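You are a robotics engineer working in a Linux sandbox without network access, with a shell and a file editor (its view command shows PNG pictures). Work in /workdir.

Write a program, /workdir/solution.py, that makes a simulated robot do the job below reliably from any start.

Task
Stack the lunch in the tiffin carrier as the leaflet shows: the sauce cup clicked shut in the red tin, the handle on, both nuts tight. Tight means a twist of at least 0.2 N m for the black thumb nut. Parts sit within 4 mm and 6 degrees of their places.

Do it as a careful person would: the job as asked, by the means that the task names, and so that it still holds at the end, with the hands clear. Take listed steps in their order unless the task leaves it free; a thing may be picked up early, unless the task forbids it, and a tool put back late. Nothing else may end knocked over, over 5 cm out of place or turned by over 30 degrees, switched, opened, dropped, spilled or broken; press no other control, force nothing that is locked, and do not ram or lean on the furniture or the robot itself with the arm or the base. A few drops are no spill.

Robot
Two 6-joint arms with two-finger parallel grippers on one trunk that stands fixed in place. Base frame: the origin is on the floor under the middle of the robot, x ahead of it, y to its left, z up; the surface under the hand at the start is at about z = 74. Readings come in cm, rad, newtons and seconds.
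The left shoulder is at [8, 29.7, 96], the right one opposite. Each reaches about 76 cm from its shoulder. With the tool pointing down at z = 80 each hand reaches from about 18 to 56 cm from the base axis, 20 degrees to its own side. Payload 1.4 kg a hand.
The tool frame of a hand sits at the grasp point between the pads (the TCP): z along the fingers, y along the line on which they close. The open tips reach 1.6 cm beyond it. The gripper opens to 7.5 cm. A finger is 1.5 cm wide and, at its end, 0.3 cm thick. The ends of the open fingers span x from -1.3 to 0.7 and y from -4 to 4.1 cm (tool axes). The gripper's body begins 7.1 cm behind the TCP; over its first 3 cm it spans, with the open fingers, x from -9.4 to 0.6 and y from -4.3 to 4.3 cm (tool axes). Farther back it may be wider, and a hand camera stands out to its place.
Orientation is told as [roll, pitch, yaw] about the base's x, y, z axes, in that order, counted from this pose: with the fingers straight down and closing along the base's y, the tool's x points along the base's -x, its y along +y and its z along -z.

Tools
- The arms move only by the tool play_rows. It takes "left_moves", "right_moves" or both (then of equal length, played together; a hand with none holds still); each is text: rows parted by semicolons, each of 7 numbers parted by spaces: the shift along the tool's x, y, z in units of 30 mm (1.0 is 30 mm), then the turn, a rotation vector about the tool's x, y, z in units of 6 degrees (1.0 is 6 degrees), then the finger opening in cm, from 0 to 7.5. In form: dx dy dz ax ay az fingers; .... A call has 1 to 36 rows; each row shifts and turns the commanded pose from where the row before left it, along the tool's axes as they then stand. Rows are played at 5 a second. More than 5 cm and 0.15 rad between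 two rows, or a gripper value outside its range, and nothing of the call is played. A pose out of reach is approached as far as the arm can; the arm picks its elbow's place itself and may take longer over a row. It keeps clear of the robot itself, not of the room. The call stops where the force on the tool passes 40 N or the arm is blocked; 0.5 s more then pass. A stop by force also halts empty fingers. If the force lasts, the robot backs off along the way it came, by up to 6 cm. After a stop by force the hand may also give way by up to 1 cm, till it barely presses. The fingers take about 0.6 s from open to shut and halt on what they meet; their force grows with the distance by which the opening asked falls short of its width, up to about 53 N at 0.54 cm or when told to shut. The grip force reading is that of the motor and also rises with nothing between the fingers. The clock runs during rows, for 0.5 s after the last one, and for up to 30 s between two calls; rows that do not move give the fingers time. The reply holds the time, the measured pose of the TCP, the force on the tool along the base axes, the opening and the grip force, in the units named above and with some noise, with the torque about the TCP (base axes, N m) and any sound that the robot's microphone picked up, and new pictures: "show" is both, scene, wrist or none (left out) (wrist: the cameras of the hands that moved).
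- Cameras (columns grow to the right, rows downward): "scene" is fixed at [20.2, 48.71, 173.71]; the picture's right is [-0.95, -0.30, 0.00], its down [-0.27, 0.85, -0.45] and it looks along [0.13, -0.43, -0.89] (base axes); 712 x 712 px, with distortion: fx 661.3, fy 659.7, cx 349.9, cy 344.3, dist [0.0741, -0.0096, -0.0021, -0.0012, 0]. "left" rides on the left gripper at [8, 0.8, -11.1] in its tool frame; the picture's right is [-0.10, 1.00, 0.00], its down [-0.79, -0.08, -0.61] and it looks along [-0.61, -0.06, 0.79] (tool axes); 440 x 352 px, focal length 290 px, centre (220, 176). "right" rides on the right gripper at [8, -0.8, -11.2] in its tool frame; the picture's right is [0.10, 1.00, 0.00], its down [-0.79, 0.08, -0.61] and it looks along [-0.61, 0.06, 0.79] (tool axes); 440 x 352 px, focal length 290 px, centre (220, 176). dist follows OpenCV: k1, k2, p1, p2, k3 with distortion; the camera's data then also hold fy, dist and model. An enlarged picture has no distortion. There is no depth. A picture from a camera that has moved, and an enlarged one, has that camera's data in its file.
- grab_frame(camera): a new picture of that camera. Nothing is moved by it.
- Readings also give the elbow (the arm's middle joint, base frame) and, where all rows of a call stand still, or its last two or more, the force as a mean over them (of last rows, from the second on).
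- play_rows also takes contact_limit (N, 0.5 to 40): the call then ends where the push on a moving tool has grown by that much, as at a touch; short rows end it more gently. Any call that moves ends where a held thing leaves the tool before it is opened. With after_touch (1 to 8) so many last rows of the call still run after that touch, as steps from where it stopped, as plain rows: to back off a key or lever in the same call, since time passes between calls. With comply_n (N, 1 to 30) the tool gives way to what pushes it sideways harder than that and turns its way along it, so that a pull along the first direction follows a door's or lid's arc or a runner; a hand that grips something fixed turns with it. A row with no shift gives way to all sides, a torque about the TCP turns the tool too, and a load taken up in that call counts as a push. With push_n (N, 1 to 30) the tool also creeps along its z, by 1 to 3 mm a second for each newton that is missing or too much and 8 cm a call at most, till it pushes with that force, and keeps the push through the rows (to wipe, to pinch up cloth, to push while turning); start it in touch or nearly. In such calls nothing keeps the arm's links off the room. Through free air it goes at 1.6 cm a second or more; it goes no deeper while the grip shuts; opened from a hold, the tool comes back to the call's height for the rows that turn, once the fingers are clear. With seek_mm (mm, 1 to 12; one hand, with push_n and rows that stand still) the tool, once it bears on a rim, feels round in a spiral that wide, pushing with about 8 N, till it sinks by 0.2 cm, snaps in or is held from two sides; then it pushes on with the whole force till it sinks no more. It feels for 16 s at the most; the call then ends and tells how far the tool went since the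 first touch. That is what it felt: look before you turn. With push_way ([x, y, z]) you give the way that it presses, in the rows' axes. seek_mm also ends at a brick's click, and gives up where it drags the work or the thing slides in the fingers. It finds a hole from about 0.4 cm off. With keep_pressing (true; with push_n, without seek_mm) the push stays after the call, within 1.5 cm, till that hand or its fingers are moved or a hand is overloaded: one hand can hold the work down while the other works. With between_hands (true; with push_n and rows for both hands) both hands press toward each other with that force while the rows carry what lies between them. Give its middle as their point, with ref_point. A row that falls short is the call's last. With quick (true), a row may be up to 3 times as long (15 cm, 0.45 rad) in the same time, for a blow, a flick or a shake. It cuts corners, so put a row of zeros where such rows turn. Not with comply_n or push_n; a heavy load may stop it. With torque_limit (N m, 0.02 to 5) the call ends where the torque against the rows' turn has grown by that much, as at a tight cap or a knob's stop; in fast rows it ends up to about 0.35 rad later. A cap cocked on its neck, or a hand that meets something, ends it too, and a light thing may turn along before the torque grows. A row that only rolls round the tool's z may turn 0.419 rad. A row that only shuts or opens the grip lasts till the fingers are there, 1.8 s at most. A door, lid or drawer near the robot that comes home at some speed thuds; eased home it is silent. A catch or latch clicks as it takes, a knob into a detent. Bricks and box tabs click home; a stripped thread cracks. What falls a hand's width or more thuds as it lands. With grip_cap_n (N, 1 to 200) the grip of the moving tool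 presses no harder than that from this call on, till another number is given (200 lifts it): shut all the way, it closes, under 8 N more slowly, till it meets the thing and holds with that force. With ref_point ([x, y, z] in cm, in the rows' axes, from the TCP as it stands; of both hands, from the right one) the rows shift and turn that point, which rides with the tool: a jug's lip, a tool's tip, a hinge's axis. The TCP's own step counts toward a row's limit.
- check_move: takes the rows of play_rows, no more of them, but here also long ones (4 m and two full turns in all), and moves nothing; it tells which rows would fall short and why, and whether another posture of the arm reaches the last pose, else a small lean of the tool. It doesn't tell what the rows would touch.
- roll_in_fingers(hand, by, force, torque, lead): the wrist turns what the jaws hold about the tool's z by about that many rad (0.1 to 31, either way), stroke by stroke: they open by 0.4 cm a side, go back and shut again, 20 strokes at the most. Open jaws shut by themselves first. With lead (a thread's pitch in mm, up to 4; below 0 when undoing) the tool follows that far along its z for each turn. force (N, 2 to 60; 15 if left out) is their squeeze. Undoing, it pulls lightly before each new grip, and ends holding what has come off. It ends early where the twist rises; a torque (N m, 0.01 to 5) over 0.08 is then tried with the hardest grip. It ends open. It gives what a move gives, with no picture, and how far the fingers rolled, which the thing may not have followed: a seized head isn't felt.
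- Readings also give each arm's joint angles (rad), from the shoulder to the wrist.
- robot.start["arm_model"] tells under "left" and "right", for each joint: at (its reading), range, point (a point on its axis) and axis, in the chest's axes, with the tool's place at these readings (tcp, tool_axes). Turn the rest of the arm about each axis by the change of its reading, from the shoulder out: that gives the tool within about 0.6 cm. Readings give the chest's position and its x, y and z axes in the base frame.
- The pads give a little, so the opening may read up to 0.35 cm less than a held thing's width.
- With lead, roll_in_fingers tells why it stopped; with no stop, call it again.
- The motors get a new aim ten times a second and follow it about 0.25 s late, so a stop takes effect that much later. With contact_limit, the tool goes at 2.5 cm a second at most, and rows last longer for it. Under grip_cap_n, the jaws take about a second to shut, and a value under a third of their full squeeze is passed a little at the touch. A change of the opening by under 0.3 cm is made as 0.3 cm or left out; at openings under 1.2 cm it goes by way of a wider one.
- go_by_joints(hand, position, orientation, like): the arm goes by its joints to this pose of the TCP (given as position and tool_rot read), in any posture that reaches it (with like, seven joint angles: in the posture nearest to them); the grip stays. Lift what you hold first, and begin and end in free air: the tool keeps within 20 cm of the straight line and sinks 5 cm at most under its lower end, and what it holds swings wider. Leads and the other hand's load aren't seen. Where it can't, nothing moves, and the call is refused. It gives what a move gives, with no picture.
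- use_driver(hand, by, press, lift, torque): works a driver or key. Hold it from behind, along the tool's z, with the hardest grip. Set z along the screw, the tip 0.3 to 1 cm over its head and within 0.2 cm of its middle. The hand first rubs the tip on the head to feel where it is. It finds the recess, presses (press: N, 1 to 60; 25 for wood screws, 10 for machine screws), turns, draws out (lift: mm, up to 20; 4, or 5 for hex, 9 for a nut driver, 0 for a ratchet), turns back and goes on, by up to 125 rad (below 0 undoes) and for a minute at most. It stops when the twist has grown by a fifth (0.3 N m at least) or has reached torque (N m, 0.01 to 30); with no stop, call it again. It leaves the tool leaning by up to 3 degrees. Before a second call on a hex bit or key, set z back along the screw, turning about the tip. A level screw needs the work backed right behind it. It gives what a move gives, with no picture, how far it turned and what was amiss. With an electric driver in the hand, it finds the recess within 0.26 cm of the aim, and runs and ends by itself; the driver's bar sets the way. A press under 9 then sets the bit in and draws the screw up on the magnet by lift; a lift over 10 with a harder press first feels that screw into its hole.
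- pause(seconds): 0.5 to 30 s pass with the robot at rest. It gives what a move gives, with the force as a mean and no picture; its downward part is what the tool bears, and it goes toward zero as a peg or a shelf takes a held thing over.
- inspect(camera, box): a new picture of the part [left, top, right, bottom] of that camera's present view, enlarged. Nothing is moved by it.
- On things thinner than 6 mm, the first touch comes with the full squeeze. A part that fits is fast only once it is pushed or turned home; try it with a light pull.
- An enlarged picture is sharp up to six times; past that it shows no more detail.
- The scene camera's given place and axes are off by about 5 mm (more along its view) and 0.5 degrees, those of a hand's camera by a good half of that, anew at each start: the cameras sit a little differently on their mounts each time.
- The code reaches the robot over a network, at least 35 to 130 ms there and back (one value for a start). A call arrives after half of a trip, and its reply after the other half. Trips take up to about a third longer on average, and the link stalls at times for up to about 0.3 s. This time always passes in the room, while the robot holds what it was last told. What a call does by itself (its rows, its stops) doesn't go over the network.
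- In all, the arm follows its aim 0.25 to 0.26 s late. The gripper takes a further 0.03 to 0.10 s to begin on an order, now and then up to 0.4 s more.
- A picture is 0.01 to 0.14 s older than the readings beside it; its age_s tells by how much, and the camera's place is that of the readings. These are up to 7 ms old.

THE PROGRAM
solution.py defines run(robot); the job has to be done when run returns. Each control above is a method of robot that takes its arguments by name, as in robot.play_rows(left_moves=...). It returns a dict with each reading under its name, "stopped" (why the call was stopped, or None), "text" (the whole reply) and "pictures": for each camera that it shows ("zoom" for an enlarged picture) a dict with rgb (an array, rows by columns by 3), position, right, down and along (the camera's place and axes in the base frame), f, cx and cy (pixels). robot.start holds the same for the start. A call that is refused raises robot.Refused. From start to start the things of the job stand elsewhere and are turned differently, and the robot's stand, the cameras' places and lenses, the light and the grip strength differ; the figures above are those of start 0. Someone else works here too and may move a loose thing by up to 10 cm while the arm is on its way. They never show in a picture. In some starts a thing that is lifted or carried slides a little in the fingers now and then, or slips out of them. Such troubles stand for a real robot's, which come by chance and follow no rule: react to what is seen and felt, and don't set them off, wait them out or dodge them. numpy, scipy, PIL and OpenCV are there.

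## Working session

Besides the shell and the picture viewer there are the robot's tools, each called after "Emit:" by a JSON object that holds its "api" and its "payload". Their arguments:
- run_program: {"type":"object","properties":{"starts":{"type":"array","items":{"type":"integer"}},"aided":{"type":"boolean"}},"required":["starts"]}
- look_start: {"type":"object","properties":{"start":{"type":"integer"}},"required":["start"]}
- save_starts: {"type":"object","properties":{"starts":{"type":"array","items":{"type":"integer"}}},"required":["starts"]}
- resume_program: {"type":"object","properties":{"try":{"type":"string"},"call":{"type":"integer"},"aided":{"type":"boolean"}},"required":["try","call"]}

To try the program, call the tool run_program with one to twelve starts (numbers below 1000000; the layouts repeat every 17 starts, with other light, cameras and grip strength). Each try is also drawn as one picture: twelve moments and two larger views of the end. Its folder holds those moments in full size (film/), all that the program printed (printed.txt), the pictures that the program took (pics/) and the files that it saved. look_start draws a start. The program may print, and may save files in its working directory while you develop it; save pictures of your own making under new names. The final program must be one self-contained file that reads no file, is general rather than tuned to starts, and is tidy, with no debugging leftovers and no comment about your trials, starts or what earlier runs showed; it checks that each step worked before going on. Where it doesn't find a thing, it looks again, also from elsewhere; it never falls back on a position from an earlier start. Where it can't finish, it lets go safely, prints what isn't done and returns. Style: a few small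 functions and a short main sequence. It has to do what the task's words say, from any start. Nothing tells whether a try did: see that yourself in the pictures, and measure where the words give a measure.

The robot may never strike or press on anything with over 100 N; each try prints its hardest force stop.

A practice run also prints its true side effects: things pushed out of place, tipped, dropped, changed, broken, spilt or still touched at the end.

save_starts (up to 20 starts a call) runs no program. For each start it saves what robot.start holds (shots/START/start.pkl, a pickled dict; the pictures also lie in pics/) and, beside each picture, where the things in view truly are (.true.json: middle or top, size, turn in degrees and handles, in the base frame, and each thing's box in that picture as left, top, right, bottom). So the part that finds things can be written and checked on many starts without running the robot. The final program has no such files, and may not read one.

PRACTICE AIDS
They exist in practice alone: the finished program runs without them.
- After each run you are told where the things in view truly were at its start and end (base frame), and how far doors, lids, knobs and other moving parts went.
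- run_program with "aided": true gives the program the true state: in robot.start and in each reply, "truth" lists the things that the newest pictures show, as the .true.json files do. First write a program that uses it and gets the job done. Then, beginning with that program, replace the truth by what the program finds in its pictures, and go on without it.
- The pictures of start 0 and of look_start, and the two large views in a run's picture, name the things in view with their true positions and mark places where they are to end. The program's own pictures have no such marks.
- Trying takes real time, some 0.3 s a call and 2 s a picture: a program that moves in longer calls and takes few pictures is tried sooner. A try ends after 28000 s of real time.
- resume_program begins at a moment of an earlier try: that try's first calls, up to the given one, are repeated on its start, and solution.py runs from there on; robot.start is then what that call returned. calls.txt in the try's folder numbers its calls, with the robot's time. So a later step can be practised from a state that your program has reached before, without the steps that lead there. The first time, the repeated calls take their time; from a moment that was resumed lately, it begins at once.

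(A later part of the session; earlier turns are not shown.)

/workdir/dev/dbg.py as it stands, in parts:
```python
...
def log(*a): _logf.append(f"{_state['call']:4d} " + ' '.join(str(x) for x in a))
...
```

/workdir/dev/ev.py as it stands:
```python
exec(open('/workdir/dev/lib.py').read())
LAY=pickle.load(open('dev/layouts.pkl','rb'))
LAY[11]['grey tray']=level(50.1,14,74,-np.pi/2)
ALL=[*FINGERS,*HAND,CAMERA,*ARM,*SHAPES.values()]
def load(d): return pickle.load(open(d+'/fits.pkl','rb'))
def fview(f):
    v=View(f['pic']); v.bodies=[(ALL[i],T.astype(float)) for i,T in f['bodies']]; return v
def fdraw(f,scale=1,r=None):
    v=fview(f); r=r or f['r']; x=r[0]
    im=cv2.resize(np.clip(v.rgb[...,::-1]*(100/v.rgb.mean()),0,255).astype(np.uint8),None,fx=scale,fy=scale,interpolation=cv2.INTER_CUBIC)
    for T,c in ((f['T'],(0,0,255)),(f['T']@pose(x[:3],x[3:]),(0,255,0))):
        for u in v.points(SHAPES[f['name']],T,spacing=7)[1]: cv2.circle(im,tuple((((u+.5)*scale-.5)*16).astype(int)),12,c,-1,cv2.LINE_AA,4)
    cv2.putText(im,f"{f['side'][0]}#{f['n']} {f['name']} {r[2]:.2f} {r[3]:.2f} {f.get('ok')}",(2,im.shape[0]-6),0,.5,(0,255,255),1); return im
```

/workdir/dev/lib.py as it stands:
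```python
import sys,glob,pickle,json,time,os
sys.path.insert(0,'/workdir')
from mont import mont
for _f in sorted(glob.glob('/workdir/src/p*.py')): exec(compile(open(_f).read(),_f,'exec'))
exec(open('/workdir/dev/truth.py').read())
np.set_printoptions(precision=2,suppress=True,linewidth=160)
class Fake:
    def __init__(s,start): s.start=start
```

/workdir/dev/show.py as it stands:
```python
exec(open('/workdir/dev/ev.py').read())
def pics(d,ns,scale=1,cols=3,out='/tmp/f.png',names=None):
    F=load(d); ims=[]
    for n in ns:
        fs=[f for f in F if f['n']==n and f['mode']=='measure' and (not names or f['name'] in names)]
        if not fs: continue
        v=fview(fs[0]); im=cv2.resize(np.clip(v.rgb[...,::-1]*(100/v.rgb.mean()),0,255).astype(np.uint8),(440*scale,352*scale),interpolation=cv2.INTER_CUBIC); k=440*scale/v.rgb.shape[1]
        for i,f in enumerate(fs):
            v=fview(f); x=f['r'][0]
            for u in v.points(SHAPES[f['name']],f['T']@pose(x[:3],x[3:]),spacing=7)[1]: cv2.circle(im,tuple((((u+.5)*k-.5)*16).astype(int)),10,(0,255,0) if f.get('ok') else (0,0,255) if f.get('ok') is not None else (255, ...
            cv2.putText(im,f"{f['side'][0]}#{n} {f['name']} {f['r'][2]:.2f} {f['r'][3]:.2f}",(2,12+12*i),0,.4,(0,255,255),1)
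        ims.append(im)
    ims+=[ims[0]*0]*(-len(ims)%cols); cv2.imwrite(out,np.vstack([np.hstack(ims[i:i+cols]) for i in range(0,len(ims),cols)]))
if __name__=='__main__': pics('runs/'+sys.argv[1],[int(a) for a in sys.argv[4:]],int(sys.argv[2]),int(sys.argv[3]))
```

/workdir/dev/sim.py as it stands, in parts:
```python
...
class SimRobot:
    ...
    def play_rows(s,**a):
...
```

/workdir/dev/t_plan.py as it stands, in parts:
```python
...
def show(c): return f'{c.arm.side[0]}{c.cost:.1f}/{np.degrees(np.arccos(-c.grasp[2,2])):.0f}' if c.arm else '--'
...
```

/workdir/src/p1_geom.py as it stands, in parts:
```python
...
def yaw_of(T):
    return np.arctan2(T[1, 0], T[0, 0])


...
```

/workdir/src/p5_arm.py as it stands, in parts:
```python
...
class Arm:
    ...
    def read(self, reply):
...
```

View /tmp/f.png

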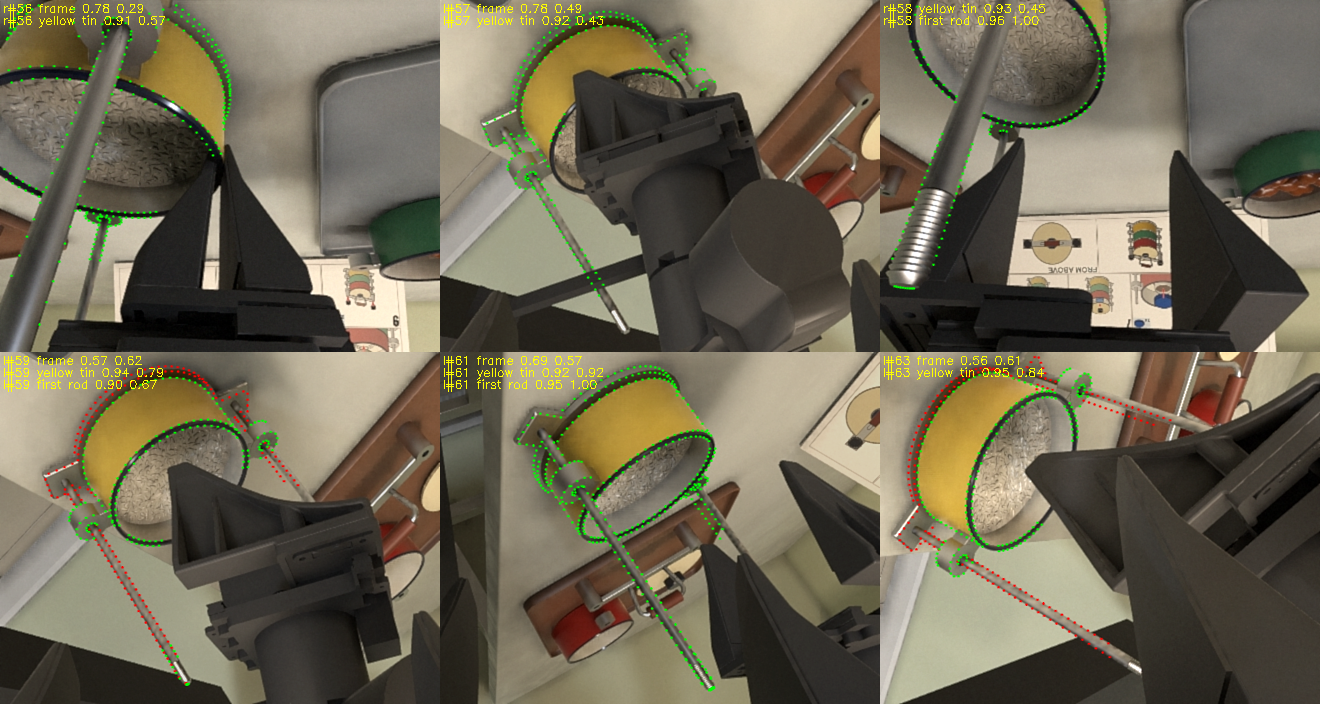

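```bash
cd /workdir; cat > dev/strokes.py <<'E'
exec(open('/workdir/dev/ev.py').read())
import re
d='runs/'+sys.argv[1]; F=load(d)
L=open(d+'/log.txt').read().split('\n')
byn={}
for f in F:
    if f['mode']=='measure': byn.setdefault(f['n'],[]).append(f)
on=False; out=[]; pend=''
for l in L:
    c=l[:4]; t=l[5:]
    if t.startswith('> tighten'): on=True; out.append(l)
    elif t.startswith('> within') or t.startswith('> free'): on=False
    if not on: continue
    if '!!' in t: pend+=' STOP'
    if t.startswith('  turn'): pend+=' tz'+t.split(']')[0].split(',')[-1]
    if 'TROUBLE' in t or 'stroke' in t: out.append(l[:90])
    m=re.match(r'\s+see .#(\d+) (\w+ nut) (\w+) hits (\S+)',t)
    if m and pend:
        fs=byn[int(m.group(1))]; h=[f for f in fs if f['name']=='handle']; n=[f for f in fs if f['name']==m.group(2)]
        out.append(f"{c} #{m.group(1)}{pend} nut {m.group(3)[0]} {m.group(4)} {n[0]['world'][:3,3]} "+(f"handle {h[0].get('ok')} {np.degrees(yaw_of(h[0]['world'])):.1f}" if h else '')); pend=''
print('\n'.join(out))
E
for s in 51 58 67; do echo == $s; python3 dev/strokes.py 019_start$s; done
```

```text
== 51
 528 > tighten first nut
 532   stroke left 40
 532   stroke right 32
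 549 #204 tz 0.07 tz 0.07 nut T 0.85 [29.67  1.58 92.72] handle True -61.0
 558 #205 tz 0.1 tz 0.08 nut T 0.82 [29.82  1.66 92.59] handle True -61.1
 566 #206 tz 0.05 tz 0.06 nut T 0.76 [29.85  1.69 92.51] handle True -61.3
 574 #207 tz 0.05 tz 0.06 nut T 0.87 [29.88  1.71 92.44] handle True -61.2
 585 #208 tz 0.04 tz 0.07 nut T 0.85 [29.88  1.73 92.4 ] handle True -61.1
 594 #209 tz 0.08 tz 0.08 nut T 0.90 [29.95  1.71 92.31] handle True -61.2
 602 #210 tz 0.05 tz 0.06 nut T 0.74 [29.94  1.75 92.26] handle True -61.1
 610 #211 tz 0.08 tz 0.05 nut T 0.76 [29.95  1.76 92.21] handle True -61.4
 621 #212 tz 0.09 tz 0.07 nut T 0.86 [29.91  1.71 92.18] handle True -61.4
 629 #213 tz 0.08 tz 0.06 nut T 0.68 [29.92  1.74 92.08] handle True -61.4
 638 #214 tz 0.06 tz 0.14 nut T 0.98 [29.9   1.76 92.02] handle True -61.4
 645 #215 STOP tz -0.08 nut T 0.92 [30.02  1.78 92.05] handle True -62.4
 652 #216 STOP tz 0.0 nut T 0.89 [30.05  1.77 92.03] handle True -62.2
 700 > tighten second nut
 704   stroke left 17
 704   stroke right 42
 724 #236 tz 0.08 tz 0.08 nut T 0.84 [ 36.58 -10.57  92.37] handle True -62.1
 733 #237 tz 0.1 tz 0.06 nut T 0.77 [ 36.56 -10.57  92.34] handle True -62.2
 741 #238 tz 0.04 tz 0.09 nut T 0.92 [ 36.56 -10.57  92.3 ] handle True -62.4
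 752 #239 tz 0.08 tz 0.08 nut T 1.00 [ 36.57 -10.62  92.25] handle True -62.4
 761 #240 tz 0.07 tz 0.06 nut T 0.98 [ 36.52 -10.58  92.15] handle True -62.2
 768 #241 tz 0.06 tz 0.05 nut T 0.98 [ 36.5  -10.63  92.09] handle True -62.3
 778 #242 tz 0.1 tz 0.06 nut T 0.71 [ 36.54 -10.68  92.07] handle True -62.2
 787 #243 tz 0.08 tz 0.07 nut T 0.81 [ 36.51 -10.7   92.  ] handle None -62.9
 797 #244 tz 0.07 tz 0.06 nut T 0.84 [ 36.48 -10.8   91.99] handle None -63.8
 806 #245 tz 0.09 tz 0.09 nut T 1.00 [ 36.28 -10.93  91.94] handle None -65.1
 812 #246 STOP tz -0.22 nut T 1.00 [ 35.94 -10.98  91.89] handle None -67.4
 819 #247 STOP tz 0.04 nut T 0.89 [ 35.35 -10.13  91.93] handle None -65.8
 821 > tighten first nut
 823   stroke left 41
 823   stroke right 32
 827 TROUBLE in approach: the first nut is not where it was
 846 > tighten first nut
 848   stroke left 32
 848   stroke right 27
 861 #259 STOP tz 0.02 nut F 0.45 [37.66  5.18 91.61] handle False -101.1
 861 TROUBLE in tighten: the first nut is not where it was
 877 > tighten first nut
 879   stroke left 36
 879   stroke right 29
 899 #268 STOP tz -0.27 nut T 0.80 [38.65  2.38 91.95] handle None -74.6
 905 #269 STOP tz -0.36 nut T 0.84 [38.45  2.24 91.96] handle None -79.4
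== 58
 507 > tighten first nut
 510   stroke left 32
 510   stroke right 19
 526 #203 tz 0.1 nut T 0.79 [34.26  7.69 92.5 ] handle True -105.3
 532 #204 tz 0.07 nut T 0.62 [34.12  7.68 92.58] handle True -105.5
 538 #205 tz 0.06 nut T 0.84 [34.24  7.69 92.48] handle True -105.6
 544 #206 tz 0.08 nut T 0.94 [34.28  7.71 92.41] handle True -105.6
 550 #207 tz 0.1 nut T 0.97 [34.35  7.67 92.34] handle True -105.9
 556 #208 tz 0.1 nut T 0.84 [34.37  7.68 92.3 ] handle True -105.8
 562 #209 tz 0.06 nut T 0.82 [34.39  7.7  92.24] handle True -105.7
 568 #210 tz 0.07 nut T 0.96 [34.34  7.66 92.23] handle True -105.9
 576 #211 tz 0.09 nut T 0.92 [34.37  7.67 92.18] handle True -105.9
 583 #212 tz 0.07 nut T 0.87 [34.36  7.68 92.13] handle True -106.1
 590 #213 tz 0.08 nut T 0.87 [34.36  7.67 92.1 ] handle True -106.1
 596 #214 tz 0.06 nut T 0.98 [34.38  7.68 92.04] handle True -106.0
 605 #215 tz 0.06 nut T 0.85 [34.47  7.65 91.99] handle True -106.5
 612 #216 tz 0.11 nut T 1.00 [34.53  7.66 91.95] handle True -106.8
 618 #217 STOP tz -0.08 nut T 0.89 [34.59  7.66 91.95] handle True -107.2
 624 #218 STOP tz -0.12 nut T 0.79 [35.06  7.34 91.95] handle True -113.4
 710 > tighten second nut
 714   stroke left 35
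 714   stroke right 42
 735 #253 tz 0.06 tz 0.04 nut T 0.89 [35.25  7.3  91.81] handle True -114.3
 746 #254 tz 0.03 tz 0.07 nut T 1.00 [35.21  7.15 91.91] handle True -114.5
 755 #255 tz 0.05 tz 0.06 nut T 0.79 [29.69 -5.55 92.4 ] handle True -114.6
 763 #256 tz 0.08 tz 0.05 nut T 0.94 [35.19  7.17 91.91] handle True -114.6
 772 #257 tz 0.08 tz 0.04 nut T 0.86 [29.63 -5.54 92.32] handle True -114.7
 782 #258 tz 0.06 tz 0.11 nut T 1.00 [35.21  7.21 91.88] handle True -114.8
 790 #259 tz 0.08 tz 0.0 nut T 0.83 [29.71 -5.64 92.25] handle True -114.9
 799 #260 tz 0.08 tz 0.06 nut T 0.79 [29.73 -5.63 92.16] handle True -115.0
 807 #261 tz 0.06 tz 0.04 nut T 0.94 [35.26  7.24 91.83] handle True -114.8
 816 #262 tz 0.09 tz 0.11 nut T 1.00 [35.26  7.15 91.88] handle True -114.9
 826 #263 STOP tz -0.12 nut T 0.93 [35.53  7.09 91.86] handle True -116.6
 833 #264 STOP tz -0.17 nut F 0.30 [35.61  7.9  91.98] handle False -116.1
 833 TROUBLE in tighten: the second nut is not where it was
 851 > tighten second nut
 853   stroke left 35
 853   stroke right 42
 869 #273 STOP tz -0.33 nut F 0.43 [30.69 -5.38 91.98] handle False -100.7
 869 TROUBLE in tighten: the second nut is not where it was
 885 > tighten second nut
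 887   stroke left 35
 887   stroke right 42
 902 #282 STOP tz -0.19 nut F 0.39 [34.7   8.19 91.81] handle False -99.3
 902 TROUBLE in tighten: the second nut is not where it was
 919 > tighten second nut
 921   stroke left 35
 921   stroke right 42
 942 #291 STOP tz -0.22 nut F 0.55 [30.95 -4.92 92.01] handle False -104.6
 942 TROUBLE in tighten: the second nut is not where it was
 958 > tighten second nut
 960   stroke left 36
 960   stroke right 42
 978 #300 STOP tz -0.12 nut F 0.60 [31.01 -4.87 91.99] handle False -104.9
 978 TROUBLE in tighten: the second nut is not where it was
== 67
 549 > tighten first nut
 552   stroke left 34
 552   stroke right 19
 569 #211 tz 0.05 nut T 0.76 [33.78  6.69 92.52] handle True -90.4
 577 #212 tz 0.09 nut T 0.74 [33.74  6.69 92.5 ] handle True -90.5
 583 #213 tz 0.06 nut T 0.87 [33.73  6.66 92.47] handle True -90.1
 589 #214 tz 0.07 nut T 0.96 [33.8   6.68 92.41] handle True -90.0
 595 #215 tz 0.05 nut T 0.89 [33.84  6.69 92.33] handle True -90.0
 602 #216 tz 0.1 nut T 0.88 [33.91  6.73 92.25] handle True -90.4
 608 #217 tz 0.05 nut T 0.90 [33.91  6.71 92.2 ] handle True -90.3
 617 #218 tz 0.06 nut T 0.98 [33.88  6.72 92.17] handle True -89.9
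 624 #219 tz 0.04 nut T 0.93 [33.89  6.72 92.13] handle True -90.6
 631 #220 tz 0.06 nut T 0.87 [33.88  6.69 92.08] handle True -90.7
 639 #221 tz 0.07 nut T 0.92 [33.85  6.67 92.06] handle True -90.6
 648 #222 tz 0.08 nut T 0.90 [33.88  6.67 92.  ] handle True -90.7
 656 #223 tz 0.06 nut T 0.92 [33.92  6.7  91.95] handle True -90.9
 662 #224 STOP tz -0.05 nut T 0.79 [34.01  6.68 91.92] handle True -91.5
 671 #225 tz 0.36 nut F 0.18 [34.1   6.68 91.77] handle False -91.5
 671 TROUBLE in tighten: the first nut is not where it was
 690 > tighten first nut
 692   stroke left 37
 692   stroke right 27
 709 #235 STOP tz -0.02 nut T 0.89 [30.12  6.01 91.89] handle None -70.1
 716 #236 STOP tz -0.04 nut T 0.91 [29.75  5.94 91.9 ] handle None -64.9
```

```bash
cd /workdir; grep -h "nut False" runs/019_start{56,63,57,62,59}/log.txt /dev/null -H | cut -c10-100 | head -40
```

```text
start56/log.txt: 501     see r#176 second nut False hits 0.67 share 0.69 x [ 0.14  0.46 -0.
start56/log.txt: 624     see r#216 first nut False hits 0.53 share 0.67 x [-0.16  0.01  0.0
start56/log.txt: 653     see r#223 first nut False hits 0.55 share 0.63 x [-0.22 -0.04  0.1
start56/log.txt: 674     see r#229 first nut False hits 0.56 share 0.77 x [-0.27 -0.06  0.2
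start63/log.txt: 578     see l#226 first nut False hits 0.60 share 1.00 x [-0.11  0.19  0.0
start63/log.txt: 591   seated first nut False [ 0.06 -0.01 -0.08] tilt 4.5
start63/log.txt: 620     see r#239 first nut False hits 0.52 share 0.62 x [0.07 0.14 0.  ] 
start63/log.txt: 622     see l#240 first nut False hits 0.36 share 0.67 x [0.1  0.02 0.09] 
start63/log.txt: 633     see r#245 first nut False hits 0.41 share 0.66 x [0.16 0.24 0.14] 
start63/log.txt: 639     see r#247 first nut False hits 0.42 share 0.61 x [0.3  0.21 0.3 ] 
start63/log.txt: 644     see r#249 first nut False hits 0.77 share 0.71 x [-0.47 -1.59 -1.2
start63/log.txt: 664     see l#252 first nut False hits 0.59 share 1.00 x [-0.19  0.17  0.0
start63/log.txt: 886     see r#292 first nut False hits 0.57 share 1.00 x [-0.45 -0.23  0.1
start63/log.txt: 904     see r#294 first nut False hits 0.59 share 1.00 x [-0.42 -0.21  0.1
start63/log.txt: 913     see r#295 first nut False hits 0.58 share 1.00 x [-0.45 -0.24  0.2
start57/log.txt: 862     see l#277 first nut False hits 0.23 share 0.84 x [ 0.33 -0.08 -0.0
start57/log.txt: 873     see r#281 first nut False hits 0.07 share 1.00 x [-0.17 -4.42 -0.6
start57/log.txt: 874     see r#282 first nut False hits 0.09 share 0.68 x [ 0.58 -6.34  3.0
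start57/log.txt:1080     see r#316 second nut False hits 0.20 share 0.68 x [ 0.15 -0.12 -0.
start57/log.txt:1088     see l#317 first nut False hits 0.30 share 0.72 x [-0.95  0.26 -0.0
start57/log.txt:1090     see l#318 first nut False hits 0.18 share 1.00 x [-6.68  0.49  0.0
start57/log.txt:1092     see l#319 first nut False hits 0.20 share 0.62 x [-1.44  0.7   0.0
start57/log.txt:1094     see l#320 first nut False hits 0.36 share 1.00 x [ 3.12 -4.75 -0.0
start57/log.txt:1096     see l#321 first nut False hits 0.49 share 1.00 x [ 3.37 -3.06  0.4
start57/log.txt:1099     see l#322 first nut False hits 0.11 share 0.77 x [-0.41 -3.59 -0. 
start57/log.txt:1099   seated second nut False [-0.01 -0.   -1.12] tilt 2.3
start57/log.txt:1104     see l#323 first nut False hits 0.31 share 0.93 x [-0.06  0.62 -0.1
start57/log.txt:1104     see l#323 second nut False hits 0.55 share 0.93 x [-0.28  0.45  0.
start57/log.txt:1109     see l#324 first nut False hits 0.24 share 0.66 x [-0.27  1.36 -0.0
start57/log.txt:1111     see l#325 first nut False hits 0.65 share 0.50 x [-6.44 -2.87 -0.0
start57/log.txt:1113     see l#326 first nut False hits 0.22 share 0.72 x [-0.29  1.98 -0. 
start57/log.txt:1115     see l#327 first nut False hits 0.45 share 0.81 x [-1.88 -8.18 -0.2
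start57/log.txt:1115     see l#327 second nut False hits 0.66 share 1.00 x [-0.38  0.67 -1.
start57/log.txt:1116     see l#328 first nut False hits 0.45 share 0.65 x [-2.6  -7.6   0.3
start57/log.txt:1120   seated second nut False [ 0.04  0.02 -1.18] tilt 3.7
start57/log.txt:1125     see l#331 first nut False hits 0.53 share 0.52 x [ 0.48  3.54 -0.1
start57/log.txt:1125     see l#331 second nut False hits 0.58 share 1.00 x [-0.18  0.83  0.
start57/log.txt:1130     see l#332 first nut False hits 0.36 share 0.72 x [-0.27 -0.19 -0.0
start57/log.txt:1133     see l#333 first nut False hits 0.40 share 0.56 x [-6.9  -3.59  0.1
start57/log.txt:1136     see l#334 first nut False hits 0.39 share 0.69 x [-0.2  -0.23 -0.1
```

```bash
cd /workdir; python3 - <<'E'
import sys; sys.argv=['x']
__name__='m'
exec(open('dev/show.py').read())
pics('runs/019_start56',[176,216,229],1,3,'/tmp/a.png',['first nut','second nut'])
pics('runs/019_start63',[226,239,240,245,252,292],1,3,'/tmp/b.png',['first nut','second nut'])
cv2.imwrite('/tmp/f.png',np.vstack([cv2.imread('/tmp/a.png'),cv2.imread('/tmp/b.png')]))
E
```

```text
(no output)
```

View /tmp/f.png

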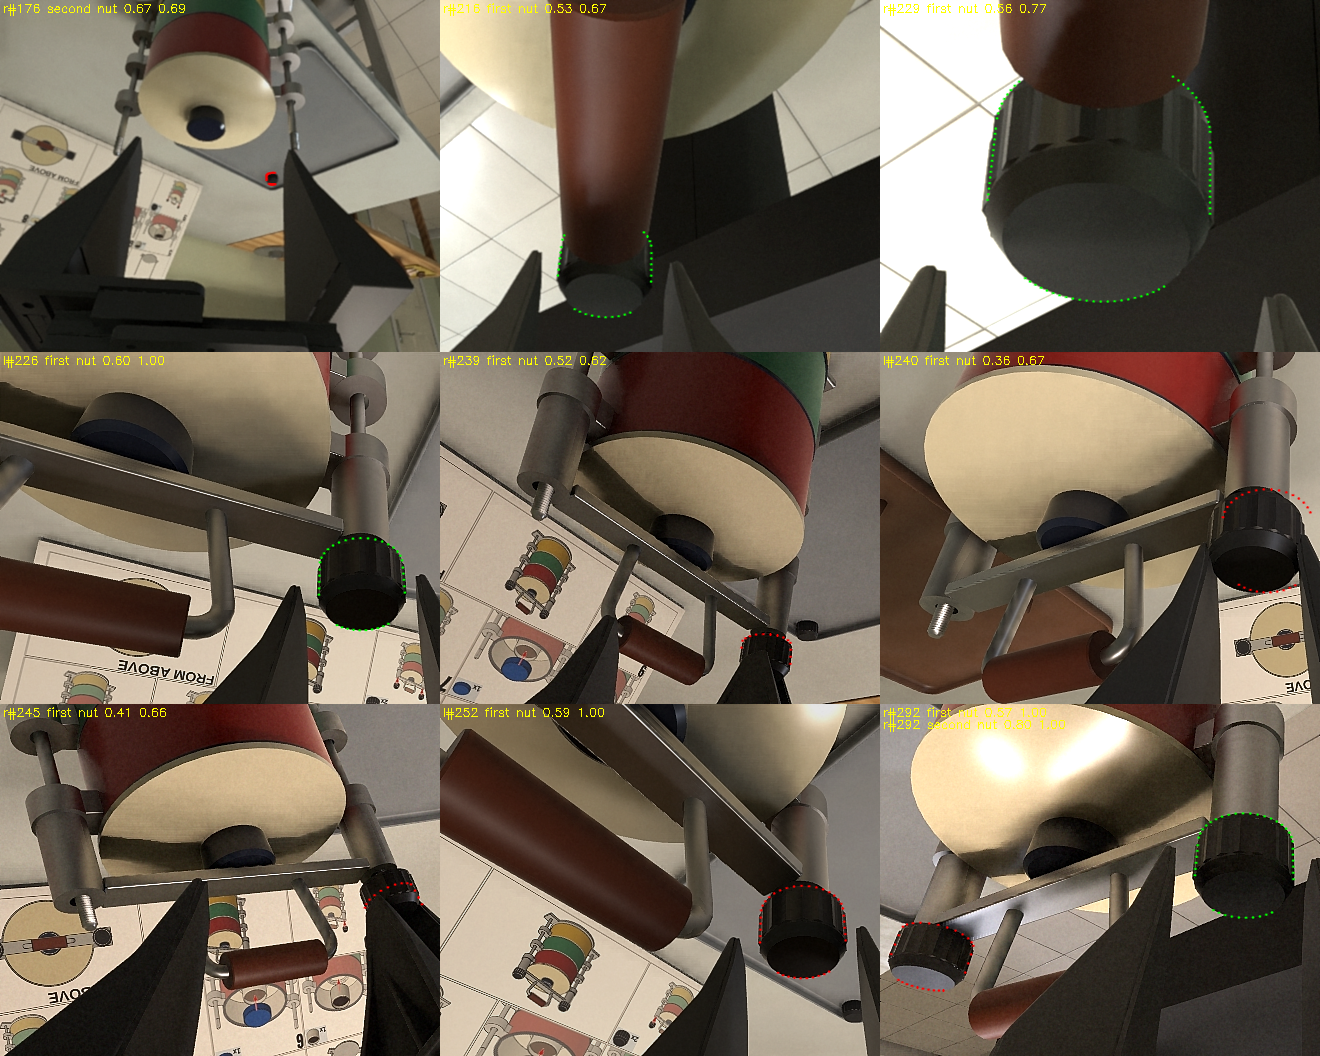

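```bash
cd /workdir; awk '$1>=745' runs/019_start67/log.txt | grep -v "tin True\|lid True\|cup \|cap \|frame True" | sed -n 1,60p | cut -c1-170
```

```text
 745     see r#247 handle False hits 0.42 share 0.53 x [ 0.11 -0.58 -0.01] [ 0.1  0.1 -4.4]
 745     see r#247 lid False hits 0.16 share 0.71 x [-0.45  0.61  0.01] [-0.  -0.  -6.2]
 745     see r#247 second nut True hits 1.00 share 0.47 x [-0.07  0.06  0.01] [0.1 0.1 0. ]
 745     see r#247 second rod False hits 0.23 share 1.00 x [-2.87  3.59  2.15] [ -0.1   0.  -12.3]
 745   sight second nut (left,right) (second rod,handle) -> (True,False)
 745 > post_watcher Carry(2.1 left tilt 20) second nut
 748     see l#248 second nut True hits 1.00 share 0.57 x [-0.01 -0.04  0.15] [-0.1 -0.1 -0. ]
 749     see r#249 handle False hits 0.11 share 0.83 x [ 0.04 -0.78 -0.11] [-0.1 -0.1 -5.7]
 749     see r#249 lid False hits 0.23 share 0.68 x [-0.88  0.75 -0.11] [-0.   0.1 -8.5]
 749     see r#249 first nut True hits 0.97 share 1.00 x [-0.09 -0.56 -0.02] [-0.2 -0.  -5.8]
 749     see r#249 second nut True hits 0.95 share 0.45 x [ 0.02 -0.11  0.06] [-0.   0.1 -0. ]
 749     see r#249 second rod False hits 0.27 share 1.00 x [ 0.39 -4.47 -0.4 ] [ 0.   0.1 16.3]
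 749   sight second nut (left,right) (second rod,handle) -> (True,True)
 749   miss second nut [30.83 -8.04 95.12]/-85 -> (1.616,0.129)
 750    move l by [-1.4  -0.39 -0.13] err [-0.06 -0.08 -0.07] [ 0.1 -0.  -0.1] F [1.9, -2.4, 1.1] w 2.35
 751     see l#250 handle False hits 0.18 share 0.36 x [0.   0.09 0.  ] [-0.  -0.   0.7]
 751     see l#250 second nut True hits 0.98 share 0.61 x [-0.06  0.03 -0.06] [-0.1 -0.1  0. ]
 752     see r#251 handle False hits 0.09 share 0.80 x [ 0.13 -0.98 -0.03] [ 0.   0.1 -8.4]
 752     see r#251 red tin False hits 0.15 share 0.27 x [ 0.08 -0.84  0.04] [-0.1 -0.   5.2]
 752     see r#251 lid False hits 0.19 share 0.73 x [-0.5   0.48 -0.09] [-0.1 -0.  -5.8]
 752     see r#251 first nut True hits 0.97 share 1.00 x [ 0.21 -0.19 -0.16] [0.  0.1 2. ]
 752     see r#251 second nut True hits 1.00 share 0.39 x [-0.05  0.08 -0.03] [-0.   0.1  0. ]
 752     see r#251 second rod False hits 0.53 share 0.56 x [ 0.4  -1.97 -0.81] [0.1 0.1 3.5]
 752   sight second nut (left,right) (second rod,handle) -> (True,True)
 752   doubt 0.700
 752 > post_watcher Carry(2.1 left tilt 20) second nut
 755     see l#252 handle False hits 0.22 share 0.36 x [-0.01 -0.07 -0.01] [ 0.   0.  -0.4]
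 755     see l#252 second nut True hits 1.00 share 0.55 x [-0.01 -0.02  0.15] [-0. -0. -0.]
 755     see l#252 second rod False hits 0.30 share 0.72 x [-0.42  0.91 -0.62] [-0.1 -0.1 -4.4]
 756     see r#253 handle False hits 0.35 share 0.49 x [-0.07 -0.25  0.03] [ 0.   0.  -0.7]
 756     see r#253 red tin False hits 0.40 share 0.30 x [0.2  0.35 0.14] [-0.2 -0.1 -3.4]
 756     see r#253 lid False hits 0.11 share 0.86 x [-0.03 -0.33 -0.08] [0.1 0.1 2.1]
 756     see r#253 second nut True hits 0.89 share 0.62 x [ 0.26  0.01 -0.01] [-0.2 -0.  -0. ]
 756   sight second nut (left,right) (second rod,handle) -> (True,False)
 756   miss second nut [31.31 -7.97 95.12]/-83 -> (0.549,0.065)
 757    move l by [0.46 0.13 0.06] err [-0.12 -0.05  0.1 ] [ 0.1 -0.1  0.2] F [-3.6, 3.0, -2.2] w 2.35
 758     see l#254 handle False hits 0.17 share 0.37 x [ 0.02 -0.07 -0.02] [0.  0.  0.1]
 758     see l#254 second nut True hits 0.98 share 0.61 x [-0.07  0.01 -0.07] [-0.  -0.1  0. ]
 758     see l#254 second rod False hits 0.50 share 1.00 x [0.82 1.15 0.7 ] [-0.1 -0.1 -4.5]
 759     see r#255 handle False hits 0.39 share 0.51 x [-0.03 -0.11  0.05] [ 0.  -0.  -1.7]
 759     see r#255 red tin False hits 0.33 share 0.31 x [ 0.07  0.38 -0.03] [-0.3  0.1 -4.4]
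 759     see r#255 lid False hits 0.14 share 0.83 x [ 0.02 -0.31  0.03] [0.  0.  2.3]
 759     see r#255 second nut True hits 0.86 share 0.71 x [ 0.31 -0.21  0.16] [ 0.  -0.2 -0.1]
 759   sight second nut (left,right) (second rod,handle) -> (True,False)
 759 > post_watcher Carry(2.1 left tilt 20) second nut
 762     see l#256 handle False hits 0.18 share 0.36 x [ 0.03 -0.08  0.01] [-0.  -0.  -0.5]
 762     see l#256 second nut True hits 1.00 share 0.59 x [0.01 0.06 0.02] [-0.1 -0.  -0. ]
 762     see l#256 second rod False hits 0.38 share 0.69 x [ 0.03  1.12 -0.06] [-0.  -0.1 -4.8]
 763     see r#257 handle False hits 0.21 share 0.76 x [0.07 0.5  0.18] [ 0.2 -0.1  1. ]
 763     see r#257 lid False hits 0.22 share 0.75 x [0.26 0.02 0.32] [ 0.1 -0.3  0.6]
 763     see r#257 first nut True hits 0.81 share 0.78 x [-0.3  -0.01 -0.43] [ 0.4  0.5 -0.5]
 763     see r#257 second nut True hits 1.00 share 0.52 x [ 0.07 -0.1   0.02] [ 0.1  0.1 -0. ]
 763     see r#257 second rod False hits 0.27 share 1.00 x [-4.32  6.93  4.1 ] [-0.1  0.3 -0.1]
 763   sight second nut (left,right) (second rod,handle) -> (True,True)
 763   miss second nut [31.3  -7.99 95.13]/-83 -> (0.245,0.038)
 763 > line_up Carry(2.1 left tilt 20) second nut 0.400 0.060
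 764    move l by [ 0.2   0.12 -1.63] err [-0.01  0.1  -0.04] [-0.2  0.  -0.1] F [2.7, -4.9, 1.5] w 2.35
 765    move l by [ 0.01 -0.1   0.04] err [ 0.09  0.1  -0.03] [-0.2 -0.2 -0.2] F [-2.5, 3.0, -2.7] w 2.35
 766    move l by [-0.09 -0.1   0.03] err [ 0.05 -0.05  0.14] [ 0.1 -0.1 -0.1] F [-2.3, 2.3, -0.9] w 2.35
 767    move l by [-0.05  0.05 -0.14] err [-0.09 -0.01  0.06] [0.  0.2 0.1] F [2.1, -2.2, 0.8] w 2.35
```

```bash
cd /workdir; for s in 56 57 59 61 62 63; do echo == $s; grep "TROUBLE\|> seat_part\|> tighten" runs/019_start$s/log.txt | cut -c1-80 | sed 's/> seat_part //; s/TROUBLE in /!/; s/the //g' | tr '\n' ';' | tr -s ' ' | cut -c1-1100; echo; done
```

```text
== 56
 67 yellow tin; 131 green tin; 213 red tin; 232 !seat_part: stopped in row 5 (right hand): held thing left th; 244 red tin; 304 cup; 354 cap; 424 lid; 473 handle; 492 !seat_part: stopped in row 5 (right hand): held thing left th; 504 handle; 550 first nut; 594 > tighten first nut; 624 !tighten: first nut is not where it was; 636 > tighten first nut; 653 !tighten: first nut is not where it was; 665 > tighten first nut; 674 !approach: first nut is not where it was; 687 > tighten first nut; 793 second nut; 865 > tighten second nut; 996 > tighten first nut;

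== 57
 73 yellow tin; 154 green tin; 210 red tin; 259 cup; 312 cap; 324 !approach: cap is not where it was; 332 cap; 390 lid; 407 !go: stopped in row 5 (right hand): held thing left tool;; 420 lid; 510 handle; 565 !descend: handle was caught on its way down; 586 handle; 662 first nut; 735 > tighten first nut; 862 !tighten: first nut is not where it was; 878 > tighten first nut; 907 second nut; 945 > tighten second nut;1080 !tighten: second nut is not where it was;1099 second nut;1104 !seat_part: frame is not where it was;1120 second nut;1125 !seat_part: frame is not where it was;1143 second nut;1274 !line_up: second nut could not be lined up;1277 !go: right arm finds no free way;1277 !go: right arm finds no free way;1277 !go: right arm finds no free way;1277 !go: right arm finds no free way;1277 !go: right arm finds no free way;1277 !go: right arm finds no free way;1277 !go: right arm finds no free way;1277 !go: right arm finds no free way;

== 59
 77 yellow tin; 145 green tin; 226 red tin; 279 cup; 322 cap; 401 lid; 452 handle; 524 first nut; 570 > tighten first nut; 700 second nut; 770 > tighten second nut; 894 > tighten first nut; 921 !tighten: first nut is not where it was; 987 !find: first nut is not to be seen;

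== 61
 81 yellow tin; 100 !go: stopped in row 6 (left hand): held thing left tool; ; 132 !find: yellow tin is not to be seen;

== 62
 64 yellow tin; 144 green tin; 229 red tin; 283 cup; 328 cap; 431 lid; 472 handle; 537 first nut; 582 > tighten first nut; 710 !tighten: first nut is not where it was; 728 > tighten first nut; 754 !tighten: first nut is not where it was; 809 !find: first nut is not to be seen;

== 63
 84 yellow tin; 138 green tin; 189 red tin; 249 cup; 295 cap; 392 lid; 402 !approach: lid is not where it was; 412 lid; 464 handle; 527 first nut; 561 > tighten first nut; 578 !tighten: first nut is not where it was; 591 first nut; 644 > tighten first nut; 664 !tighten: first nut is not where it was; 677 > tighten first nut; 789 second nut; 841 > tighten second nut; 972 > tighten first nut;
```

```bash
cd /workdir; awk '$1>=545 && $1<=566' runs/019_start57/log.txt | grep -v "tin True\|lid True\|cup \|cap \|frame True" | cut -c1-150; awk '$1>=96 && $1<=101' runs/019_start61/log.txt | cut -c1-260
```

```text
 545     see r#194 handle True hits 0.91 share 0.29 x [-0.01 -0.01 -0.05] [ 0. -0. -0.]
 546     see l#195 handle True hits 0.87 share 0.89 x [0.03 0.03 0.06] [0.1 0.2 0.1]
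 546     see l#195 second rod True hits 0.84 share 1.00 x [2.64 1.42 1.24] [ 0.1  0.1 -0.1]
 546   sight handle (right,left) (first rod,second rod) -> (True,True)
 546   doubt 0.078
 546 > post_watcher Carry(1.3 right tilt 25) handle
 549     see r#196 handle True hits 0.91 share 0.29 x [-0.01 -0.01 -0.06] [0. 0. 0.]
 550     see l#197 handle True hits 0.84 share 0.90 x [-0.19  0.1   0.1 ] [ 0.1 -0.2  0.3]
 550     see l#197 first rod True hits 0.96 share 0.88 x [ 0.42 -1.49 -0.73] [ 0.   0.1 -0. ]
 550     see l#197 second rod True hits 0.97 share 1.00 x [-0.1  -0.4  -0.18] [-0.  0. -0.]
 550   sight handle (right,left) (first rod,second rod) -> (True,True)
 550   miss handle [38.31 -0.11 93.62]/-92 -> (0.266,0.131)
 551    move r by [ 0.04 -0.24 -0.1 ] err [ 0.09 -0.17 -0.1 ] [-0.2  0.1  0.3] F [2.8, 3.8, 0.0] w 1.52
 552    move r by [-0.09  0.17  0.1 ] err [0.03 0.02 0.01] [ 0.   0.  -0.1] F [-1.0, -2.1, -3.3] w 1.52
 553     see r#198 handle True hits 0.93 share 0.29 x [-0.   -0.02 -0.02] [-0.  -0.  -0.1]
 554     see l#199 handle True hits 0.89 share 0.90 x [0.   0.   0.03] [ 0. -0.  0.]
 554     see l#199 first rod True hits 0.95 share 0.66 x [ 0.25 -0.83 -0.39] [-0.  0.  0.]
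 554     see l#199 second rod True hits 1.00 share 1.00 x [-0.1  -0.46 -0.21] [0. 0. 0.]
 554   sight handle (right,left) (first rod,second rod) -> (True,True)
 554   doubt 0.045
 554   miss handle [38.3  -0.1  93.62]/-92 -> (0.050,0.024)
 554 > descend Carry(1.3 right tilt 25) handle [19.15 18.55 17.75] 0.700
 555    move r by [-0.04  0.   -0.52] err [-0.07 -0.13 -0.11] [-0.2  0.2  0. ] F [5.1, 4.5, 1.1] w 1.52
 556    move r by [ 0.07  0.13 -0.49] err [-0.04 -0.03 -0.05] [-0.2  0.2 -0.1] F [3.9, 3.5, 0.8] w 1.52
 557    move r by [ 0.04  0.03 -0.75] err [-0.03  0.1   0.1 ] [ 0.1  0.  -0.1] F [1.2, 1.5, -0.9] w 1.52
 558     see r#200 handle True hits 0.94 share 0.30 x [-0.01  0.06 -0.18] [ 0.2 -0.4 -0.2]
 559     see l#201 handle True hits 0.83 share 0.89 x [ 0.02 -0.    0.16] [0.1 0.2 0. ]
 559   sight handle (right,left) (first rod,second rod) -> (True,True)
 559   miss handle [38.33 -0.09 91.72]/-92 -> (0.063,0.079)
 559 > descend Carry(1.3 right tilt 25) handle (15.050,14.650,14.450,14.450) 0.400
 560    move r by [ 0.01 -0.08 -2.74] err [ 0.04 -0.03 -0.04] [0.3 0.2 0.1] F [3.7, 4.3, 0.3] w 1.52
 561    move r by [-0.04  0.03 -0.36] err [ 0.01  0.   -0.02] [ 0.3  0.  -0.1] F [4.7, 4.4, 0.5] w 1.52
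 562    move r by [-0.01 -0.   -0.18] err [ 0.04 -0.03  0.11] [ 0.1 -0.1  0. ] F [-3.6, -4.4, -2.9] w 1.52
 563    move r by [-0.04  0.03 -0.11] err [ 0.01 -0.02  0.09] [ 0.1 -0.1  0. ] F [-0.9, -0.7, -0.3] w 1.52
 564     see r#202 handle True hits 0.81 share 0.28 x [-0.02 -0.09 -0.46] [-0.9  1.6  1.5]
 565     see l#203 handle False hits 0.50 share 0.65 x [ 0.    0.   -0.14] [-0.2 -0.7 -0. ]
 565     see l#203 first rod True hits 0.89 share 0.56 x [ 1.02 -3.27 -1.52] [-0. -0.  0.]
 565     see l#203 second rod True hits 0.74 share 0.72 x [ 0.01  0.09 -0.01] [-0.  -0.  -0.2]
 565   sight handle (right,left) (first rod,second rod) -> (True,True)
 565   miss handle [38.26 -0.08 88.42]/-93 -> (0.316,0.552)
 565 TROUBLE in descend: the handle was caught on its way down
 565 CHECKPOINT trouble565
 565 > free_hands 
 566    move r by [0. 0. 7.] err [ 0.06  0.09 -0.09] [-0.6 -0.6 -0.1] F [-6.3, -5.3, -4.8] w 1.52
 566 > set_down right handle [ 49.59 -24.43  74.39]/176
 566 > go right [ 49.11 -24.16  86.77]/180
  96    move l by [-0.2  -0.12  0.02] err [ 0.02 -0.01 -0.05] [-0.1 -0.1 -0.1] F [3.1, 0.4, -1.4] w 2.42
  96 > grip left yellow tin 200
  98    move l by [0. 0. 3.] err [-0.69  0.17 -0.04] [ 1.   0.4 -0.6] F [-0.4, 0.4, -5.3] w 0.35
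  98 > check_hold left yellow tin
  99     see l#50 yellow tin True hits 0.94 share 0.64 x [-0.08  0.12  0.02] [-0.  -0.1  1.3]
  99   sight yellow tin (left) -> (True,False)
  99 > go left [ 27.57   2.54 100.18]/88
 100   !! play_rows stopped in row 6 (left hand): the held thing left the tool; the commanded pose is now the measured one []
 100 TROUBLE in go: stopped in row 6 (left hand): the held thing left the tool; the commanded pose is now the measured one
 100 CHECKPOINT trouble100
 100 > free_hands 
 100 > let_go left yellow tin [36.58 24.57 74.4 ]/97
```

```bash
cd /workdir; python3 - <<'E'
import cv2,glob,numpy as np
f=sorted(glob.glob('runs/019_start61/pics/1[01]*.png')); print(f[:12])
ims=[cv2.resize(cv2.imread(x),(440,352)) for x in f[:6]]
cv2.imwrite('/tmp/f.png',np.vstack([np.hstack(ims[:3]),np.hstack(ims[3:6])]))
E
```

```text
['runs/019_start61/pics/101_zoom.png', 'runs/019_start61/pics/107_zoom.png', 'runs/019_start61/pics/108_zoom.png', 'runs/019_start61/pics/113_zoom.png', 'runs/019_start61/pics/115_zoom.png']Traceback (most recent call last):
  File "<stdin>", line 4, in <module>
    return _nx.concatenate(arrs, 0, dtype=dtype, casting=casting)
           ~~~~~~~~~~~~~~~^^^^^^^^^^^^^^^^^^^^^^^^^^^^^^^^^^^^^^^
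ValueError: all the input array dimensions except for the concatenation axis must match exactly, but along dimension 1, the array at index 0 has size 1320 and the array at index 1 has size 880
```

View /tmp/f.png

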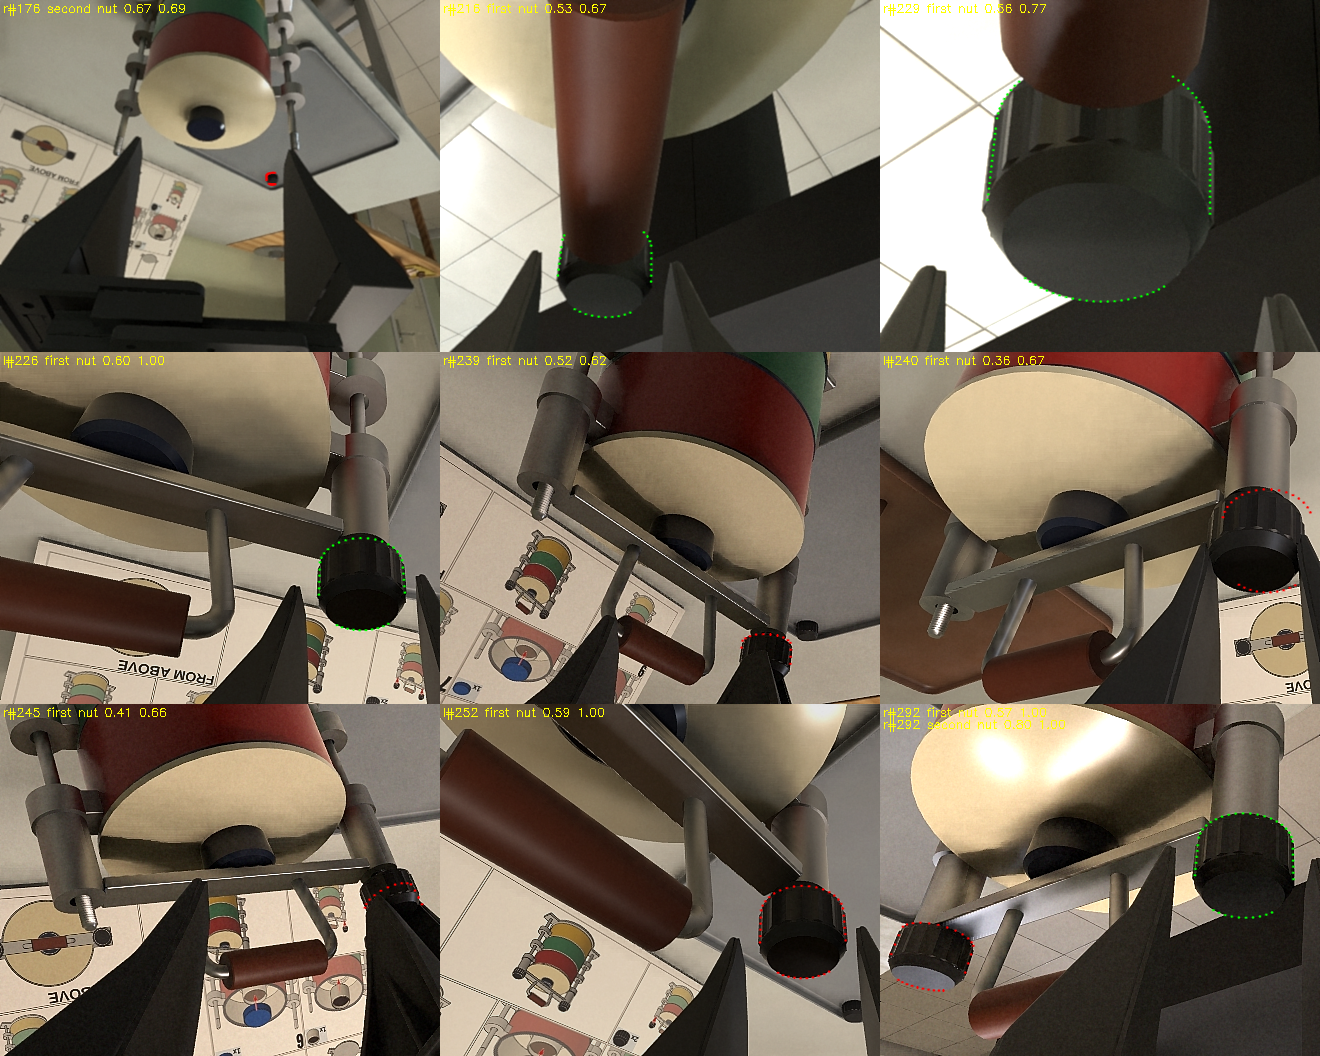

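```bash
cd /workdir; cat > solution.py <<'E'
def run(robot):
    print(robot.start['text'][:900])
    r=robot.check_move(left_moves='-0.33 0 0.58 0 0 0 2.4'); print(r['text'])
    r=robot.check_move(left_moves='0.33 0 0.58 0 0 0 2.4'); print(r['text'])
    r=robot.play_rows(left_moves='-0.1 0 0.17 0 0 0 2.4;-0.1 0 0.17 0 0 0 2.4',show='both'); print(r['text'][:500])
E
```

```text
(no output)
```

Emit:
{"api": "resume_program", "payload": {"try": "019_start66", "call": 116}}

```text
start 66: the program ran to its end; ended at 224 s after 3 calls; force stops 0; side effects: none; picture: runs/020_start66/film.png
truly, at the start (base frame, cm): tiffin frame middle [29.2, -8.1, 83.6], turned 115.0 degrees; yellow rice tin middle [28.5, 19.8, 76.9], turned -94.0 degrees; green adobo tin middle [41.8, 19.7, 76.9], turned -87.0 degrees; red sauce tin middle [25.3, -42.2, 76.9], turned -90.0 degrees; sauce cup middle [25.8, 33.1, 75.8], turned 102.0 degrees; tiffin lid middle [40.6, -37.8, 75.9], turned -110.0 degrees; carrying handle middle [32.4, -28.2, 78.5], turned 0.0 degrees; sauce cup lid middle [33.2, 32.9, 74.9], turned 93.0 degrees; black thumb nut middle [39.0, 33.1, 75.2], turned 93.0 degrees; black thumb nut middle [47.0, 34.5, 75.2], turned -69.0 degrees; brown tray middle [32.3, -38.2, 75.0], turned -90.0 degrees; grey tray middle [34.6, 23.4, 74.7], turned -87.0 degrees
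truly, at the end (base frame, cm): tiffin frame middle [32.8, -4.3, 83.6], turned 120.0 degrees; yellow rice tin middle [28.5, 19.8, 76.9], turned -94.0 degrees; green adobo tin middle [41.8, 19.7, 76.9], turned -87.0 degrees; red sauce tin middle [25.3, -42.2, 76.9], turned -90.0 degrees; sauce cup middle [25.8, 33.1, 75.8], turned 102.0 degrees; tiffin lid middle [40.6, -37.8, 75.9], turned -110.0 degrees; carrying handle middle [32.4, -28.2, 78.5], turned 0.0 degrees; sauce cup lid middle [33.2, 32.9, 74.9], turned 93.0 degrees; black thumb nut middle [39.0, 33.1, 75.2], turned 93.0 degrees; black thumb nut middle [47.0, 34.5, 75.2], turned -69.0 degrees; grey tray middle [34.6, 23.4, 74.7], turned -87.0 degrees; brown tray middle [32.3, -38.2, 75.0], turned -90.0 degrees
clock: 222.8
left_position: [24.04, 22.39, 81.42]
left_tool_rot: [0.01, -0.532, 1.002]
left_wrist_force: [1.3, 1.0, 2.2]
left_torque: [-0.05, 0.11, -0.03]
left_grip_width: 2.41
left_finger_force: 0.1
left_joint angles: [0.639, -0.028, 0.0, 2.58, 0.642, 2.101, 1.656]
left_elbow: [7.0, 29.31, 122.42]
left hand out of reach, approached as far as the arm can: row 2 (row 2: the arm would meet the robot's body; short by 0.5 cm and 0.0 rad)
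right_position: [25.3, -11.4, 100.49]
right_tool_rot: [0.011, -0.731, 0.727]
right_wrist_force: [-0.4, -0.4, 0.4]
right_torque: [-0.07, 0.03, 0.05]
right_grip_width: 7.5
right_finger_force: 0.0
right_joint angles: [0.775, -0.518, 0.0, 2.236, 0.693, 1.593, 0.035]
right_elbow: [-1.89, -37.8, 118.89]
left joints allow a turn about the tool's z of: [0.0, -0.349]
chest position: [0.01, -0.0, 96.01]
chest axes: [[1.0, 0.0, 0.0], [0.0, 1.0, 0.0], [0.0, 0.0, 1.0]]
left hand would fall short: row 1 (row 1: the arm would meet the robot's body; short by 1.9 cm and 0.0 rad; no clear posture reaches the last pose from here; it does with the tool turned by [-0.244, -0.035, -0.087] rad about the base axes)
left hand would fall short: row 1 (row 1: the arm would meet the robot's body; short by 2.0 cm and 0.0 rad; no clear posture reaches the last pose from here; it does with the tool turned by [-0.227, 0.14, 0.0] rad about the base axes)
clock: 223.6
left_position: [24.05, 22.38, 81.34]
left_tool_rot: [0.01, -0.532, 1.002]
left_wrist_force: [-0.4, -0.2, 2.5]
left_torque: [0.0, 0.08, -0.02]
left_grip_width: 2.41
left_finger_force: 0.0
left_joint angles: [0.639, -0.024, 0.0, 2.58, 0.639, 2.101, 1.656]
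left_elbow: [7.1, 29.19, 122.41]
left hand out of reach, approached as far as the arm can: row 1 (row 1: the arm would meet the robot's body; short by 0.5 cm and 0.0 rad)
right_position: [25.3, -11.4, 100.49]
right_tool_rot: [0.01, -
```

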